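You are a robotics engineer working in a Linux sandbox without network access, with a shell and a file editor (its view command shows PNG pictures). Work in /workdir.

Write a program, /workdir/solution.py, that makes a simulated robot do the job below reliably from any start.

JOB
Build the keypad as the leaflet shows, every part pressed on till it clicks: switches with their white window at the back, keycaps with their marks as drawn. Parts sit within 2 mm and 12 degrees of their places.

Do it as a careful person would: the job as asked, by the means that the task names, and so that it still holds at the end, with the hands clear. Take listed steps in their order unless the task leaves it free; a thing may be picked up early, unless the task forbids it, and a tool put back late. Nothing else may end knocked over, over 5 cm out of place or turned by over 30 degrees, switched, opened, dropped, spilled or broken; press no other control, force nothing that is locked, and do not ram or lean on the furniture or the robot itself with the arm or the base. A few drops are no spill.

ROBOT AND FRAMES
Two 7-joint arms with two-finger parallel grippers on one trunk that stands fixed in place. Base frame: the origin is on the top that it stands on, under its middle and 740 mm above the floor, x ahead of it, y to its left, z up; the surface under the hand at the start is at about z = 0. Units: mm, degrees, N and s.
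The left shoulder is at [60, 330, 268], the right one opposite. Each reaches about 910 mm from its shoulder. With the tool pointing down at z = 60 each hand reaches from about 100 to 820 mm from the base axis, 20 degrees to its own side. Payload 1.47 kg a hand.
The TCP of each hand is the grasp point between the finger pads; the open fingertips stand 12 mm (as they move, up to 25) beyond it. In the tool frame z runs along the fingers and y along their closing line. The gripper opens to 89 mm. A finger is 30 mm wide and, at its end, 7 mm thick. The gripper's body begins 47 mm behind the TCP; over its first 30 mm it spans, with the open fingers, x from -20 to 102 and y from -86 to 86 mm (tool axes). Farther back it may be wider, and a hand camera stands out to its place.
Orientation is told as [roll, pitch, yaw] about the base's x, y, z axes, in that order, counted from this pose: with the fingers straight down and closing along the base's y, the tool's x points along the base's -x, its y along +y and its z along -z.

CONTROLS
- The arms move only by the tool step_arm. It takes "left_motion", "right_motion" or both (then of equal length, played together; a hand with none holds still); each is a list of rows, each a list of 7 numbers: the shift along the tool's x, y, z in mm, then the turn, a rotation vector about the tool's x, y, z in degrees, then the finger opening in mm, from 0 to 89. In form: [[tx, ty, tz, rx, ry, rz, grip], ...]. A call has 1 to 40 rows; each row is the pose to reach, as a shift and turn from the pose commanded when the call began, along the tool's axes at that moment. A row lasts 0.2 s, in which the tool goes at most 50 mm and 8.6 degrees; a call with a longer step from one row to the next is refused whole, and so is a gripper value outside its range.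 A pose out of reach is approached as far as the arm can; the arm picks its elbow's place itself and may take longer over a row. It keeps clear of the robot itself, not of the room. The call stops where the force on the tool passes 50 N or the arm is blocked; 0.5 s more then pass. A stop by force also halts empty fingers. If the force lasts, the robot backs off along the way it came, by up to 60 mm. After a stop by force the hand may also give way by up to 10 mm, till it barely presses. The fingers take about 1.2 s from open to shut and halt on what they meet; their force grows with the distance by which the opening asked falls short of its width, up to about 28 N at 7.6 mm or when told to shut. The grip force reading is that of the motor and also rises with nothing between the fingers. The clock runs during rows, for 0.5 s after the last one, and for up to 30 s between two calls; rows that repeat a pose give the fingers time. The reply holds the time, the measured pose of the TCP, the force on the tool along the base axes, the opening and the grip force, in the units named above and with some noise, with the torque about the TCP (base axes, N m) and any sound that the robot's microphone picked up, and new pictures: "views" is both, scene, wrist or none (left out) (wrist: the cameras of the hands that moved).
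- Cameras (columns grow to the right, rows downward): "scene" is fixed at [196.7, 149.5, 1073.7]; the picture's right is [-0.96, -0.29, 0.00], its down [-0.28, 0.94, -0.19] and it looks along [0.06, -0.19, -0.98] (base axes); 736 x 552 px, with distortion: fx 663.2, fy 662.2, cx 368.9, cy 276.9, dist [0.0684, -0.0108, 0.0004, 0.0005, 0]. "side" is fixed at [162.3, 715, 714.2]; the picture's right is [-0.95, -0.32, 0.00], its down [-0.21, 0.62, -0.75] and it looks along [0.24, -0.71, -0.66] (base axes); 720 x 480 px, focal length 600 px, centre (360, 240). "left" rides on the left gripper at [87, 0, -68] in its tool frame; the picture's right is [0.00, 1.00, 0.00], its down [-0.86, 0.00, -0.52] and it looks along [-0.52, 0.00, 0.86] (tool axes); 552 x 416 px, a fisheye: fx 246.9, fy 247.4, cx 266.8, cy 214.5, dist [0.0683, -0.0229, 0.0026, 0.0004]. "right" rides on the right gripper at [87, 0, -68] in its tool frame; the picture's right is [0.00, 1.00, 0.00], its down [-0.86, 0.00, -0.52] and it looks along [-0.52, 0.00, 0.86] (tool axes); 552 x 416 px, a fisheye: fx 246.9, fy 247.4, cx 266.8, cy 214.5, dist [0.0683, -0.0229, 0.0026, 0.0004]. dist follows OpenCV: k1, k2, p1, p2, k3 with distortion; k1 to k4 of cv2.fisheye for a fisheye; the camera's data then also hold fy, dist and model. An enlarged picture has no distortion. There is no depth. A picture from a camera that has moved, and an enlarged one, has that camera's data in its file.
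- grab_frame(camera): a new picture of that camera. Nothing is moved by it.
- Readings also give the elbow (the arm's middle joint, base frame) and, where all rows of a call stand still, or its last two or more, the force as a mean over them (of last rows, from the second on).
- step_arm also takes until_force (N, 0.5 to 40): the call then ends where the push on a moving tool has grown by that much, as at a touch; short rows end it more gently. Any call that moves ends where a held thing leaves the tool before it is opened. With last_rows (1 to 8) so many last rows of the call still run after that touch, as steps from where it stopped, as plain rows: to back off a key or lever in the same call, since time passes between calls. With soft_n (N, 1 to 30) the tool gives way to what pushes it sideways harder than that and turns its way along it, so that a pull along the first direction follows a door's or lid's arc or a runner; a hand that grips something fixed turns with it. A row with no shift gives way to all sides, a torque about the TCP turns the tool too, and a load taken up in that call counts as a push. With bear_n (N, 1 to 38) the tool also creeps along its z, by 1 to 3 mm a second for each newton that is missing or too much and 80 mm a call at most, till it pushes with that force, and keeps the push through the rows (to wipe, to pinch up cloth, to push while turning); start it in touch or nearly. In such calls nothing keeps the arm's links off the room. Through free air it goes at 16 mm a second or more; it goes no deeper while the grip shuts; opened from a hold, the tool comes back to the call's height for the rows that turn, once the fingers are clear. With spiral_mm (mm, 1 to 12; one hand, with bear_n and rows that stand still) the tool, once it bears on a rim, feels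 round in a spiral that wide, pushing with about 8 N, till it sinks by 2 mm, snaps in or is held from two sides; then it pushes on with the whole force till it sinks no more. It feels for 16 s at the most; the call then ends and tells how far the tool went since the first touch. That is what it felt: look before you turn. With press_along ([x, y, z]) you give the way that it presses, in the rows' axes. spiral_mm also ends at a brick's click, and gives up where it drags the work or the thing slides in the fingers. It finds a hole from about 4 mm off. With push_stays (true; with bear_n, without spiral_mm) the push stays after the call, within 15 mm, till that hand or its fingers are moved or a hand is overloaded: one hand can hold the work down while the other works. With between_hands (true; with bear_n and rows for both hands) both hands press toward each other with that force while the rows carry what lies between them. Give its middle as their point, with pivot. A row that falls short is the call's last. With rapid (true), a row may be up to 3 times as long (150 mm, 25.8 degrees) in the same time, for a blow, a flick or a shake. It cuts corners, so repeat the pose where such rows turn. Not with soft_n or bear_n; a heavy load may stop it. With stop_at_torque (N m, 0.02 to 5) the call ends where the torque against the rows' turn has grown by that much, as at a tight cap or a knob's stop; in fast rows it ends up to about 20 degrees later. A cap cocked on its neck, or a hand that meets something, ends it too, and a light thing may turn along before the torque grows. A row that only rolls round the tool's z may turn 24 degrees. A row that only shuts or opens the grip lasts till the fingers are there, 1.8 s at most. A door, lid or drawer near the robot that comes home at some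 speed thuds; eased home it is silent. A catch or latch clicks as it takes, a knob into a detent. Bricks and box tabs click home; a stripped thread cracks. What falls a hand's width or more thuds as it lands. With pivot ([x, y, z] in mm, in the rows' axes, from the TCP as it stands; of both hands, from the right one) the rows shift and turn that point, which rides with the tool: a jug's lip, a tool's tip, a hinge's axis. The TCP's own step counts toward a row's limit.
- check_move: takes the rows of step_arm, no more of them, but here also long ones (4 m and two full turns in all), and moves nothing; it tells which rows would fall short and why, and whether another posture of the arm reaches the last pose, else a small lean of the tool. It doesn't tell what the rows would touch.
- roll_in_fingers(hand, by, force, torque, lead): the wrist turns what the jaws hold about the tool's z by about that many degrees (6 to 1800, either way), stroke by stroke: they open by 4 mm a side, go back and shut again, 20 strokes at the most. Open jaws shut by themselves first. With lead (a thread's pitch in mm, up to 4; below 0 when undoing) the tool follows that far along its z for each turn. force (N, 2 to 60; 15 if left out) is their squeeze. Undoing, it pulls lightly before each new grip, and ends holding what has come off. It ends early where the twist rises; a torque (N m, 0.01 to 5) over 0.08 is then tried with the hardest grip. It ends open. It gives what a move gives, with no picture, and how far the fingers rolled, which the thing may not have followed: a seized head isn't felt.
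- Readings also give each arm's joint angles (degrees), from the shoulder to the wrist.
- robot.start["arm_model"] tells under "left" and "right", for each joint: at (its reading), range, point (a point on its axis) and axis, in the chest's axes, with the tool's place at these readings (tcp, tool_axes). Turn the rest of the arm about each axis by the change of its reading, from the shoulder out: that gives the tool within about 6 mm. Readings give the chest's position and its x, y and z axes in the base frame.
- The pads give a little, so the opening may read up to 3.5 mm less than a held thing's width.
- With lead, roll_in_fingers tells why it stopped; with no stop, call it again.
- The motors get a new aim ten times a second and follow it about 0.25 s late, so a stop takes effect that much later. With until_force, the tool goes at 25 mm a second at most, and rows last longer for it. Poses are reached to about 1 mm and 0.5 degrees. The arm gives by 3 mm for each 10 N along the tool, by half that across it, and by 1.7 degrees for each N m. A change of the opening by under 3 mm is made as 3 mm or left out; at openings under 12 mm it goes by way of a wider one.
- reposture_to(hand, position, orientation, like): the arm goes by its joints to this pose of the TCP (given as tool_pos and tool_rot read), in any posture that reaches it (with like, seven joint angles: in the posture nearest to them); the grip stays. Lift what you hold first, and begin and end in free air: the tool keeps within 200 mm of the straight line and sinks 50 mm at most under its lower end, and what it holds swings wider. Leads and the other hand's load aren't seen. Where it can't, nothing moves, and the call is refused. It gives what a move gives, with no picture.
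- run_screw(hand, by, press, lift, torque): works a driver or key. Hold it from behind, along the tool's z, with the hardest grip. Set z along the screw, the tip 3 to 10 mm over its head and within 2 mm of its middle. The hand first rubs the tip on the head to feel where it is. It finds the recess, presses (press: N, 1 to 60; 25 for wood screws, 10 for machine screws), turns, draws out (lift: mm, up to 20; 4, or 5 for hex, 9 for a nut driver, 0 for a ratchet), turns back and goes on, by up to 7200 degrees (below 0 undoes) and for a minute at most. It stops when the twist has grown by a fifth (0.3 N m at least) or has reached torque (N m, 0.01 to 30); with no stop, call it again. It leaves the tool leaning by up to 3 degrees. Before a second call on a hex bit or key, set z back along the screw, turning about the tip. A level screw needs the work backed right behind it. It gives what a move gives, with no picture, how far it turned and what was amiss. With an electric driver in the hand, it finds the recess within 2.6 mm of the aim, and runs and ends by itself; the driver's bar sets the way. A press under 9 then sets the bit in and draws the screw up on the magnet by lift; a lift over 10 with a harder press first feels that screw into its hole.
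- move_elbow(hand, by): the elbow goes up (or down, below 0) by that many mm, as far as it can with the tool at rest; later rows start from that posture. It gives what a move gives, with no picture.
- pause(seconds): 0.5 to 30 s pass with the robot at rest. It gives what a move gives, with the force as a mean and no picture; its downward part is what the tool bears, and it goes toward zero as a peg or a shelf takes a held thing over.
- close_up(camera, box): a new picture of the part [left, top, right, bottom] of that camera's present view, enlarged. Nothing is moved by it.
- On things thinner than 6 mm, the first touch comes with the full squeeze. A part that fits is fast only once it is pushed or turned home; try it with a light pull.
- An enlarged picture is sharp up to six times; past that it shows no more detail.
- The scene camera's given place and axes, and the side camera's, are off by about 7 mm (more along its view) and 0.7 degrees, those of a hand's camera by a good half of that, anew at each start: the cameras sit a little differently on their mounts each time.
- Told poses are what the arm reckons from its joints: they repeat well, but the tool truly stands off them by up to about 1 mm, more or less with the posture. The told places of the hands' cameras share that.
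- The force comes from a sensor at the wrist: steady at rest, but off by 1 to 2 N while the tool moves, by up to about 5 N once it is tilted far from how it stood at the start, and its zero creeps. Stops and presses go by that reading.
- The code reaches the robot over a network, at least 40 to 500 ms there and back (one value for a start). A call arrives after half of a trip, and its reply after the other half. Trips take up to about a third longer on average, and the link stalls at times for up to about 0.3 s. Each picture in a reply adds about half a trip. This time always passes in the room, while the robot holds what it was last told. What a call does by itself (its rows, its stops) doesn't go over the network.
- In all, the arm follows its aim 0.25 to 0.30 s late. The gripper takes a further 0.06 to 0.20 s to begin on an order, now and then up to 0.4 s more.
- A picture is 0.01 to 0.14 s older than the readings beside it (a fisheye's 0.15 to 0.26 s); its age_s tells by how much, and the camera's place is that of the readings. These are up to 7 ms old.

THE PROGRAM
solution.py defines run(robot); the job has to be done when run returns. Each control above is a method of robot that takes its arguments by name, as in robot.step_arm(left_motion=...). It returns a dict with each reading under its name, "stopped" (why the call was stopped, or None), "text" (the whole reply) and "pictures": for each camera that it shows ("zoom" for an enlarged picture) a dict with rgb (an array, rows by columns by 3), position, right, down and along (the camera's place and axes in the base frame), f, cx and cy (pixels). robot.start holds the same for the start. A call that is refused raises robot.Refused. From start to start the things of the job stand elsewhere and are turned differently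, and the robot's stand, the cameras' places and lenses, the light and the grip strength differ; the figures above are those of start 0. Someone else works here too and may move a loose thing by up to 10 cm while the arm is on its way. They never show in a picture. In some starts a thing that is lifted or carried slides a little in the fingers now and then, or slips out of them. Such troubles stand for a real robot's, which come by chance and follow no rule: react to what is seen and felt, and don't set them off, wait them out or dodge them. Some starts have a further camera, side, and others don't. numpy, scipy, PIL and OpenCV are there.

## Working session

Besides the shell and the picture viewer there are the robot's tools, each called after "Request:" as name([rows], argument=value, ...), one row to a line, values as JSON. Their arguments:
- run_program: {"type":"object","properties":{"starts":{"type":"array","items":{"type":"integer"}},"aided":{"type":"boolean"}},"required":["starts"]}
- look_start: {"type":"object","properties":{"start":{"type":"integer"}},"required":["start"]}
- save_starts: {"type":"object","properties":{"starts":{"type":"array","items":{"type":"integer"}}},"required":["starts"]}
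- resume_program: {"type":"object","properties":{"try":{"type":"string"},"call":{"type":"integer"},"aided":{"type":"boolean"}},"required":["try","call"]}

Start 0 reads:
time_s: 0.0
left_tool_pos: [434.5, 159.3, 287.1]
left_tool_rot: [0.0, 0.0, 0.0]
left_force: [0.0, 0.0, 0.0]
left_wrist_torque: [0.0, 0.0, 0.0]
left_finger_gap: 88.8
left_gripper_force: 0.1
left_joint angles: [39.7, -13.3, -13.7, 120.7, -3.3, 72.2, -152.6]
left_elbow: [54.1, 350.9, 565.0]
right_tool_pos: [345.6, -183.5, 353.8]
right_tool_rot: [0.0, -0.1, 0.0]
right_force: [0.0, 0.0, 0.0]
right_wrist_torque: [0.0, 0.0, 0.0]
right_finger_gap: 88.8
right_gripper_force: 0.0
right_joint angles: [61.6, -34.2, -24.2, 123.9, -13.4, 88.0, -138.3]
right_elbow: [19.1, -450.0, 537.1]
chest position: [-0.1, 0.1, 267.9]
chest axes: [[1.0, 0.0, 0.0], [0.0, 1.0, 0.0], [0.0, 0.0, 1.0]]
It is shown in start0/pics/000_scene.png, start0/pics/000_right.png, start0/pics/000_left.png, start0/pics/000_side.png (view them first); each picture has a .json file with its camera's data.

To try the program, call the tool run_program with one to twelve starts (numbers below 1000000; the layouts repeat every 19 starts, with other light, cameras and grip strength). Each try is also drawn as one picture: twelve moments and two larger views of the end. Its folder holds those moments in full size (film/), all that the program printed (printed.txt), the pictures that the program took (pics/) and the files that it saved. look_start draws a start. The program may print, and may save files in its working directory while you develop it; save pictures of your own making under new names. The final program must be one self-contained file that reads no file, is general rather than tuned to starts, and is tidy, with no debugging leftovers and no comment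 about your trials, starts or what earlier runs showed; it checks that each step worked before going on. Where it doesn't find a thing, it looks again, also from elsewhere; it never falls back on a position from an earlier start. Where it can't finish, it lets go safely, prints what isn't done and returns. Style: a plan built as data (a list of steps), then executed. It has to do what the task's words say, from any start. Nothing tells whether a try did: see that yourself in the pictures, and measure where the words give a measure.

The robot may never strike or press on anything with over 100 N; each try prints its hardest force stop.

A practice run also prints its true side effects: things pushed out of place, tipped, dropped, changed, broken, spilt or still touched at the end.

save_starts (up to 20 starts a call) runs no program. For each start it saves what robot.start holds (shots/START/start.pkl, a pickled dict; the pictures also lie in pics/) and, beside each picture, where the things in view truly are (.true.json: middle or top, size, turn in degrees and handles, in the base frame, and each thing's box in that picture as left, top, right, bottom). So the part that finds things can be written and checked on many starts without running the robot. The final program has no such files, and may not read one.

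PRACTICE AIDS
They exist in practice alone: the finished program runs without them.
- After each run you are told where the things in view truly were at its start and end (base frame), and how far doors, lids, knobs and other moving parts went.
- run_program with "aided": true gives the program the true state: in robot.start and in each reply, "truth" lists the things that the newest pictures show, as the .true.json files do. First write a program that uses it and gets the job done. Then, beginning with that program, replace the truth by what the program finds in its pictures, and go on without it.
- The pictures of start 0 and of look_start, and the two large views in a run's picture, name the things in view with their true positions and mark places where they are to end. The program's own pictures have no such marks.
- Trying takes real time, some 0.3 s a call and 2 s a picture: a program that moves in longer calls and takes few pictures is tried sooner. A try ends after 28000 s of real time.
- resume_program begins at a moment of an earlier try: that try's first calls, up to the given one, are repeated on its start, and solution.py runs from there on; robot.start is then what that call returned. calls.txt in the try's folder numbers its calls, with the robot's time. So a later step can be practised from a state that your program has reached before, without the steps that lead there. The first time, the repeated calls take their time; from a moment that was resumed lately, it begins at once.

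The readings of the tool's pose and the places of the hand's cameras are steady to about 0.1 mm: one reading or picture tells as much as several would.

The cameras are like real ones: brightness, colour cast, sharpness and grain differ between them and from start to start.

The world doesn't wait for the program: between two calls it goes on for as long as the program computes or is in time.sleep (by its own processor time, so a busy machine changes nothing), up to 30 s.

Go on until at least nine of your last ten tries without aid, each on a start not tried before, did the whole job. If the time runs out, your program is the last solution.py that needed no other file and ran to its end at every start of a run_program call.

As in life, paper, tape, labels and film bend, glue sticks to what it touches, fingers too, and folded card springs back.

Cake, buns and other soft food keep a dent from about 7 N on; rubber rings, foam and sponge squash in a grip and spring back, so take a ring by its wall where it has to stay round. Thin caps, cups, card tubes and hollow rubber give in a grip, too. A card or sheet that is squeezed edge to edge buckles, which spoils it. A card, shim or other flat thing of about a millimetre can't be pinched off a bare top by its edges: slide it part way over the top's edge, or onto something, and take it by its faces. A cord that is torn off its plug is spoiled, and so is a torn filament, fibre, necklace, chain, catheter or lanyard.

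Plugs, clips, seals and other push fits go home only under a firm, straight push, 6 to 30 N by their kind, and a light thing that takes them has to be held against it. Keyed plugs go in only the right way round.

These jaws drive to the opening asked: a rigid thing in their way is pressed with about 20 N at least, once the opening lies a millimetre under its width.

```bash
cd /workdir; ls -laR . | head -50; cat start0/pics/*.json | head -150; nproc; free -g; python3 -V; python3 -c "import cv2, scipy, numpy; print(cv2.__version__, scipy.__version__, numpy.__version__)"; pip list 2>/dev/null
```

```text
.:
total 16
drwxr-xr-x  4 agent agent 4096 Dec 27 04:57 .
drwxr-xr-x 22 root  root  4096 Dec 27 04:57 ..
drwxr-xr-x  2 agent agent 4096 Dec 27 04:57 pics
drwxr-xr-x  3 agent agent 4096 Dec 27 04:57 start0

./pics:
total 8
drwxr-xr-x 2 agent agent 4096 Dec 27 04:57 .
drwxr-xr-x 4 agent agent 4096 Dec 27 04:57 ..

./start0:
total 12
drwxr-xr-x 3 agent agent 4096 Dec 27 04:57 .
drwxr-xr-x 4 agent agent 4096 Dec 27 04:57 ..
drwxr-xr-x 2 agent agent 4096 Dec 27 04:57 pics

./start0/pics:
total 1724
drwxr-xr-x 2 agent agent   4096 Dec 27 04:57 .
drwxr-xr-x 3 agent agent   4096 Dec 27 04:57 ..
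-rw-r--r-- 1 agent agent    269 Jan  1  1970 000_left.json
-rw-r--r-- 1 agent agent 341440 Jan  1  1970 000_left.png
-rw-r--r-- 1 agent agent    269 Jan  1  1970 000_right.json
-rw-r--r-- 1 agent agent 360076 Jan  1  1970 000_right.png
-rw-r--r-- 1 agent agent    274 Jan  1  1970 000_scene.json
-rw-r--r-- 1 agent agent 535593 Jan  1  1970 000_scene.png
-rw-r--r-- 1 agent agent    196 Jan  1  1970 000_side.json
-rw-r--r-- 1 agent agent 497670 Jan  1  1970 000_side.png
{"position": [349.0, 158.4, 354.9], "right": [0.0015, 1.0, -0.0005], "down": [0.8559, -0.001, 0.5171], "along": [0.5171, -0.0012, -0.8559], "f": 246.9, "cx": 266.8, "cy": 214.5, "fy": 247.4, "dist": [0.0683, -0.0229, 0.0026, 0.0004], "model": "fisheye", "age_s": 0.243}{"position": [258.5, -183.9, 421.3], "right": [0.0009, 1.0, -0.0008], "down": [0.8554, -0.0003, 0.518], "along": [0.518, -0.0011, -0.8554], "f": 246.9, "cx": 266.8, "cy": 214.5, "fy": 247.4, "dist": [0.0683, -0.0229, 0.0026, 0.0004], "model": "fisheye", "age_s": 0.221}{"position": [196.7, 149.5, 1073.7], "right": [-0.9575, -0.2884, 0.0], "down": [-0.283, 0.9394, -0.1934], "along": [0.0558, -0.1852, -0.9811], "f": 663.2, "cx": 368.9, "cy": 276.9, "fy": 662.2, "dist": [0.0684, -0.0108, 0.0004, 0.0005, 0], "model": "radial", "age_s": 0.065}{"position": [162.3, 715.0, 714.2], "right": [-0.9458, -0.3247, 0.0], "down": [-0.2144, 0.6245, -0.7511], "along": [0.2439, -0.7104, -0.6602], "f": 599.8, "cx": 360.0, "cy": 240.0, "age_s": 0.104}2
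               total        used        free      shared  buff/cache   available
Mem:               3           0           3           0           0           3
Swap:              0           0           0
Python 3.13.15
4.12.0 1.16.1 2.3.5
```

View /workdir/start0/pics/000_scene.png

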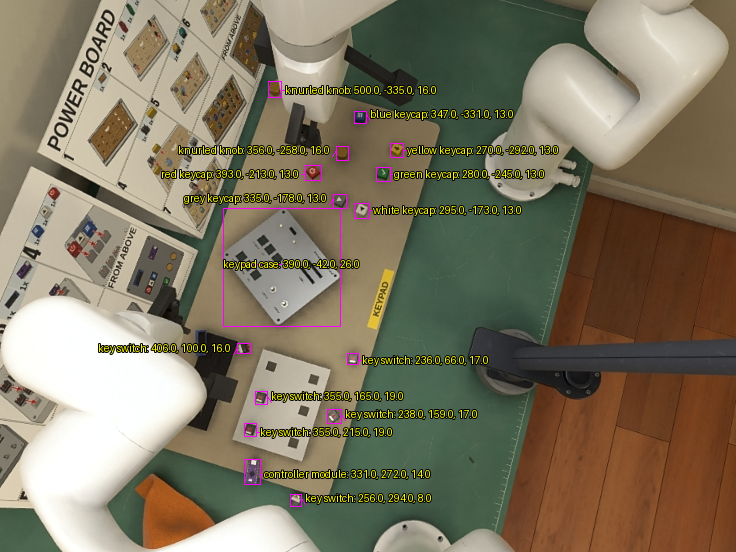

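View /workdir/start0/pics/000_right.png

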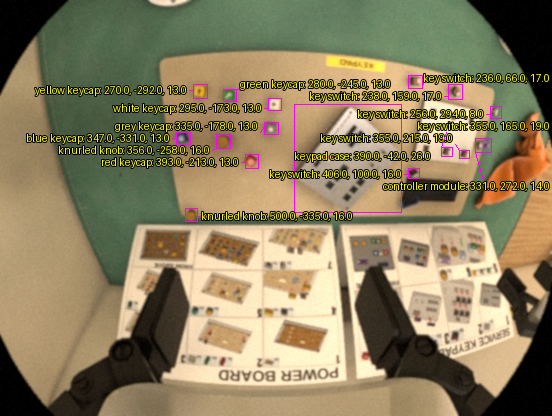

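View /workdir/start0/pics/000_left.png

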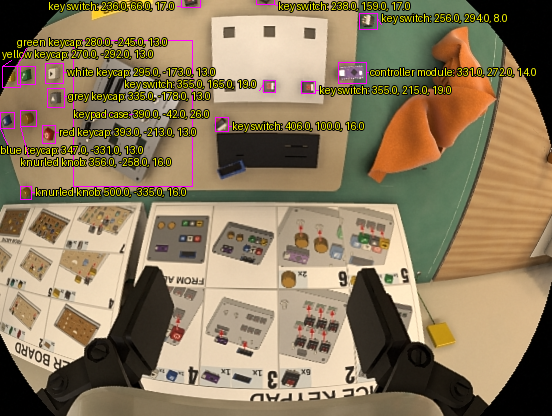

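View /workdir/start0/pics/000_side.png

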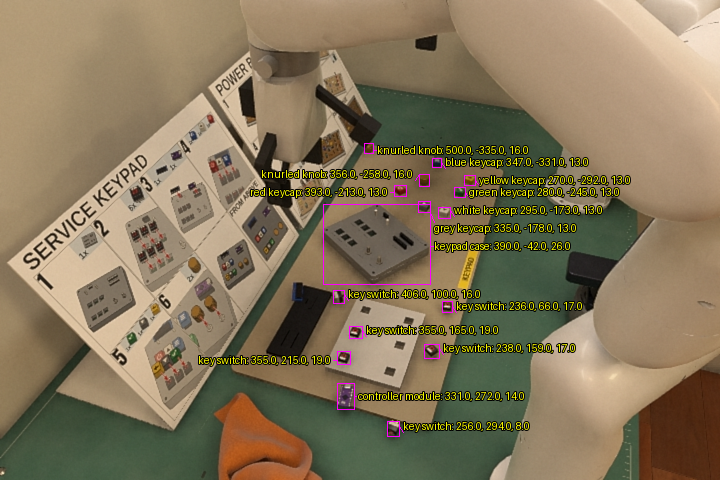

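Request:
save_starts(starts=[0,1,2,3,4,5,6,7,8,9,10,11,12,13,14,15,16,17,18])

```text
shots/0: start.pkl, pics/000_scene.true.json, pics/000_right.true.json, pics/000_left.true.json, pics/000_side.true.json
shots/1: start.pkl, pics/000_scene.true.json, pics/000_right.true.json, pics/000_left.true.json, pics/000_side.true.json
shots/2: start.pkl, pics/000_scene.true.json, pics/000_right.true.json, pics/000_left.true.json, pics/000_side.true.json
shots/3: start.pkl, pics/000_scene.true.json, pics/000_right.true.json, pics/000_left.true.json, pics/000_side.true.json
shots/4: start.pkl, pics/000_scene.true.json, pics/000_right.true.json, pics/000_left.true.json, pics/000_side.true.json
shots/5: start.pkl, pics/000_scene.true.json, pics/000_right.true.json, pics/000_left.true.json, pics/000_side.true.json
shots/6: start.pkl, pics/000_scene.true.json, pics/000_right.true.json, pics/000_left.true.json, pics/000_side.true.json
shots/7: start.pkl, pics/000_scene.true.json, pics/000_right.true.json, pics/000_left.true.json, pics/000_side.true.json
shots/8: start.pkl, pics/000_scene.true.json, pics/000_right.true.json, pics/000_left.true.json, pics/000_side.true.json
shots/9: start.pkl, pics/000_scene.true.json, pics/000_right.true.json, pics/000_left.true.json, pics/000_side.true.json
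shots/10: start.pkl, pics/000_scene.true.json, pics/000_right.true.json, pics/000_left.true.json, pics/000_side.true.json
shots/11: start.pkl, pics/000_scene.true.json, pics/000_right.true.json, pics/000_left.true.json, pics/000_side.true.json
shots/12: start.pkl, pics/000_scene.true.json, pics/000_right.true.json, pics/000_left.true.json, pics/000_side.true.json
shots/13: start.pkl, pics/000_scene.true.json, pics/000_right.true.json, pics/000_left.true.json, pics/000_side.true.json
shots/14: start.pkl, pics/000_scene.true.json, pics/000_right.true.json, pics/000_left.true.json, pics/000_side.true.json
shots/15: start.pkl, pics/000_scene.true.json, pics/000_right.true.json, pics/000_left.true.json, pics/000_side.true.json
shots/16: start.pkl, pics/000_scene.true.json, pics/000_right.true.json, pics/000_left.true.json, pics/000_side.true.json
shots/17: start.pkl, pics/000_scene.true.json, pics/000_right.true.json, pics/000_left.true.json, pics/000_side.true.json
shots/18: start.pkl, pics/000_scene.true.json, pics/000_right.true.json, pics/000_left.true.json, pics/000_side.true.json
```

```bash
cd /workdir; ls -R shots/0; cat shots/0/pics/000_scene.true.json; echo; python3 -c "
import pickle
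d=pickle.load(open('shots/0/start.pkl','rb'))
for k,v in d.items():
    if k=='pictures':
        for c,p in v.items(): print(c,{a:(b.shape if hasattr(b,'shape') else b) for a,b in p.items()})
    else: print(k,':',v)
"
```

```text
shots/0:
pics
start.pkl

shots/0/pics:
000_left.json
000_left.png
000_left.true.json
000_right.json
000_right.png
000_right.true.json
000_scene.json
000_scene.png
000_scene.true.json
000_side.json
000_side.png
000_side.true.json
{"time_s": 0.0, "things": [{"name": "keypad case", "centre": [390.0, -42.0, 26.0], "size": [150.0, 128.0, 35.0], "yaw": 146.0, "tilt": 0, "foot_top_z": [8.0, 43.0], "box": [223, 208, 340, 326]}, {"name": "key switch", "centre": [256.0, 294.0, 8.0], "size": [16.0, 16.0, 18.0], "yaw": -6.0, "tilt": 99, "foot_top_z": [-1.0, 17.0], "box": [290, 494, 301, 506]}, {"name": "key switch", "centre": [238.0, 159.0, 17.0], "size": [16.0, 16.0, 18.0], "yaw": -34.0, "tilt": 0, "foot_top_z": [8.0, 26.0], "box": [327, 409, 341, 423]}, {"name": "key switch", "centre": [236.0, 66.0, 17.0], "size": [16.0, 16.0, 18.0], "yaw": 9.0, "tilt": 0, "foot_top_z": [8.0, 26.0], "box": [347, 353, 358, 364]}, {"name": "key switch", "centre": [355.0, 215.0, 19.0], "size": [16.0, 16.0, 18.0], "yaw": 0.0, "tilt": 0, "foot_top_z": [10.0, 28.0], "box": [244, 423, 256, 436]}, {"name": "key switch", "centre": [355.0, 165.0, 19.0], "size": [16.0, 16.0, 18.0], "yaw": 0.0, "tilt": 0, "foot_top_z": [10.0, 28.0], "box": [255, 391, 267, 404]}, {"name": "key switch", "centre": [406.0, 100.0, 16.0], "size": [16.0, 16.0, 18.0], "yaw": 124.0, "tilt": 82, "foot_top_z": [7.0, 25.0], "box": [237, 343, 250, 353]}, {"name": "red keycap", "centre": [393.0, -213.0, 13.0], "size": [18.0, 18.0, 10.0], "yaw": 147.0, "tilt": 0, "foot_top_z": [8.0, 19.0], "box": [305, 165, 321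, 180]}, {"name": "white keycap", "centre": [295.0, -173.0, 13.0], "size": [18.0, 18.0, 10.0], "yaw": -9.0, "tilt": 0, "foot_top_z": [8.0, 19.0], "box": [354, 203, 369, 218]}, {"name": "blue keycap", "centre": [347.0, -331.0, 13.0], "size": [18.0, 18.0, 10.0], "yaw": 101.0, "tilt": 0, "foot_top_z": [8.0, 19.0], "box": [354, 111, 366, 123]}, {"name": "yellow keycap", "centre": [270.0, -292.0, 13.0], "size": [18.0, 18.0, 10.0], "yaw": -13.0, "tilt": 0, "foot_top_z": [8.0, 19.0], "box": [390, 143, 403, 157]}, {"name": "grey keycap", "centre": [335.0, -178.0, 13.0], "size": [18.0, 18.0, 10.0], "yaw": -100.0, "tilt": 0, "foot_top_z": [8.0, 19.0], "box": [333, 194, 346, 208]}, {"name": "green keycap", "centre": [280.0, -245.0, 13.0], "size": [18.0, 18.0, 10.0], "yaw": -90.0, "tilt": 0, "foot_top_z": [8.0, 19.0], "box": [376, 167, 390, 181]}, {"name": "knurled knob", "centre": [356.0, -258.0, 16.0], "size": [20.0, 20.0, 16.0], "yaw": -73.0, "tilt": 0, "foot_top_z": [8.0, 24.0], "box": [336, 146, 348, 160]}, {"name": "knurled knob", "centre": [500.0, -335.0, 16.0], "size": [20.0, 20.0, 16.0], "yaw": -61.0, "tilt": 0, "foot_top_z": [8.0, 24.0], "box": [268, 81, 281, 97]}, {"name": "controller module", "centre": [331.0, 272.0, 14.0], "size": [34.0, 18.0, 13.0], "yaw": -80.0, "tilt": 0, "foot_top_z": [8.0, 21.0], "box": [244, 459, 260, 484]}]}
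stopped : None
text : time_s: 0.0
left_tool_pos: [434.5, 159.3, 287.1]
left_tool_rot: [0.0, 0.0, 0.0]
left_force: [0.0, 0.0, 0.0]
left_wrist_torque: [0.0, 0.0, 0.0]
left_finger_gap: 88.8
left_gripper_force: 0.1
left_joint angles: [39.7, -13.3, -13.7, 120.7, -3.3, 72.2, -152.6]
left_elbow: [54.1, 350.9, 565.0]
right_tool_pos: [345.6, -183.5, 353.8]
right_tool_rot: [0.0, -0.1, 0.0]
right_force: [0.0, 0.0, 0.0]
right_wrist_torque: [0.0, 0.0, 0.0]
right_finger_gap: 88.8
right_gripper_force: 0.0
right_joint angles: [61.6, -34.2, -24.2, 123.9, -13.4, 88.0, -138.3]
right_elbow: [19.1, -450.0, 537.1]
chest position: [-0.1, 0.1, 267.9]
chest axes: [[1.0, 0.0, 0.0], [0.0, 1.0, 0.0], [0.0, 0.0, 1.0]]
time_s : 0.0
left_tool_pos : [434.5, 159.3, 287.1]
left_tool_rot : [0.0, 0.0, 0.0]
left_force : [0.0, 0.0, 0.0]
left_wrist_torque : [0.0, 0.0, 0.0]
left_finger_gap : 88.8
left_gripper_force : 0.1
left_joint angles : [39.7, -13.3, -13.7, 120.7, -3.3, 72.2, -152.6]
left_elbow : [54.1, 350.9, 565.0]
right_tool_pos : [345.6, -183.5, 353.8]
right_tool_rot : [0.0, -0.1, 0.0]
right_force : [0.0, 0.0, 0.0]
right_wrist_torque : [0.0, 0.0, 0.0]
right_finger_gap : 88.8
right_gripper_force : 0.0
right_joint angles : [61.6, -34.2, -24.2, 123.9, -13.4, 88.0, -138.3]
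right_elbow : [19.1, -450.0, 537.1]
chest position : [-0.1, 0.1, 267.9]
chest axes : [[1.0, 0.0, 0.0], [0.0, 1.0, 0.0], [0.0, 0.0, 1.0]]
scene {'position': (3,), 'right': (3,), 'down': (3,), 'along': (3,), 'f': 663.2, 'cx': 368.9, 'cy': 276.9, 'fy': 662.2, 'dist': (5,), 'model': 'radial', 'age_s': 0.065, 'rgb': (552, 736, 3)}
right {'position': (3,), 'right': (3,), 'down': (3,), 'along': (3,), 'f': 246.9, 'cx': 266.8, 'cy': 214.5, 'fy': 247.4, 'dist': (4,), 'model': 'fisheye', 'age_s': 0.221, 'rgb': (416, 552, 3)}
left {'position': (3,), 'right': (3,), 'down': (3,), 'along': (3,), 'f': 246.9, 'cx': 266.8, 'cy': 214.5, 'fy': 247.4, 'dist': (4,), 'model': 'fisheye', 'age_s': 0.243, 'rgb': (416, 552, 3)}
side {'position': (3,), 'right': (3,), 'down': (3,), 'along': (3,), 'f': 599.8, 'cx': 360.0, 'cy': 240.0, 'age_s': 0.104, 'rgb': (480, 720, 3)}
arm_model : {'left': {'at': [39.71, -13.32, -13.74, 120.74, -3.29, 72.23, -152.65], 'range': [[-175.0, 175.0], [-116.0, 118.0], [-175.0, 175.0], [-3.0, 181.0], [-175.0, 175.0], [-95.0, 178.0], [-175.0, 175.0]], 'point': [[60.0, 330.0, 0.0], [60.0, 330.0, 0.0], [8.1, 373.1, 285.2], [54.2, 351.0, 296.9], [367.0, 194.3, 266.1], [367.0, 194.3, 266.1], [434.5, 159.4, 169.1]], 'axis': [[0.0, 0.0, -1.0], [0.6389, 0.7693, 0.0], [0.1772, -0.1472, -0.9731], [0.4429, 0.8949, -0.0547], [-0.846, 0.4373, 0.305], [0.4592, 0.8883, 0.0], [-0.0002, 0.0001, 1.0]], 'slides': [False, False, False, False, False, False, False], 'tcp': [434.6, 159.4, 19.3], 'tool_axes': [[-1.0, -0.0003, -0.0002], [-0.0003, 1.0, -0.0001], [0.0002, -0.0001, -1.0]]}, 'right': {'at': [61.61, -34.21, -24.16, 123.86, -13.38, 87.99, -138.31], 'range': [[-175.0, 175.0], [-116.0, 118.0], [-175.0, 175.0], [-3.0, 181.0], [-175.0, 175.0], [-95.0, 178.0], [-175.0, 175.0]], 'point': [[60.0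, -330.0, 0.0], [60.0, -330.0, 0.0], [-18.3, -474.9, 242.3], [19.4, -450.3, 269.3], [288.7, -234.1, 332.7], [288.7, -234.1, 332.7], [345.5, -183.5, 235.8]], 'axis': [[0.0, 0.0, 1.0], [-0.8797, 0.4755, 0.0], [-0.2674, -0.4946, 0.8269], [-0.6417, 0.7316, 0.2301], [0.7459, 0.6652, -0.0347], [-0.6656, 0.7463, -0.0011], [0.001, -0.0006, -1.0]], 'slides': [False, False, False, False, False, False, False], 'tcp': [345.7, -183.6, 86.0], 'tool_axes': [[-1.0, -0.0006, -0.001], [-0.0006, 1.0, -0.0006], [0.001, -0.0006, -1.0]]}}
```

```bash
cd /workdir; mkdir -p dev; python3 -c "
import cv2, numpy as np
ims=[cv2.imread(f'shots/{i}/pics/000_scene.png') for i in range(19)]
print([i.shape for i in ims])
for k in range(0,19,4):
    g=ims[k:k+4]
    g=[cv2.resize(i,(920,690),interpolation=cv2.INTER_CUBIC) for i in g]
    while len(g)<4: g.append(g[0]*0)
    cv2.imwrite(f'dev/m{k//4}.png',np.vstack([np.hstack(g[:2]),np.hstack(g[2:])]))
"
python3 -c "
import json,pickle
for i in range(19):
    d=pickle.load(open(f'shots/{i}/start.pkl','rb'))
    print('==',i,d['left_tool_pos'],d['left_tool_rot'],d['right_tool_pos'],d['right_tool_rot'],[k for k in d if isinstance(d[k],dict)], d['scene']['position'], d['chest position'])
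    seen={}
    for c in ['scene','left','right','side']:
        try: t=json.load(open(f'shots/{i}/pics/000_{c}.true.json'))
        except: continue
        for th in t['things']:
            seen[(th['name'],tuple(th['centre']))]=th
    for k in sorted(seen):
        th=seen[k]; print('  ',th['name'],th['centre'],th['size'],th['yaw'],th['tilt'],th['foot_top_z'], {a:b for a,b in th.items() if a not in ('name','centre','size','yaw','tilt','foot_top_z','box')})
"
```

```text
[(552, 736, 3), (552, 736, 3), (552, 736, 3), (552, 736, 3), (552, 736, 3), (552, 736, 3), (552, 736, 3), (552, 736, 3), (552, 736, 3), (552, 736, 3), (552, 736, 3), (552, 736, 3), (552, 736, 3), (552, 736, 3), (552, 736, 3), (552, 736, 3), (552, 736, 3), (552, 736, 3), (552, 736, 3)]Traceback (most recent call last):
  File "<string>", line 5, in <module>
    print('==',i,d['left_tool_pos'],d['left_tool_rot'],d['right_tool_pos'],d['right_tool_rot'],[k for k in d if isinstance(d[k],dict)], d['scene']['position'], d['chest position'])
                                                                                                                                        ~^^^^^^^^^
KeyError: 'scene'
```

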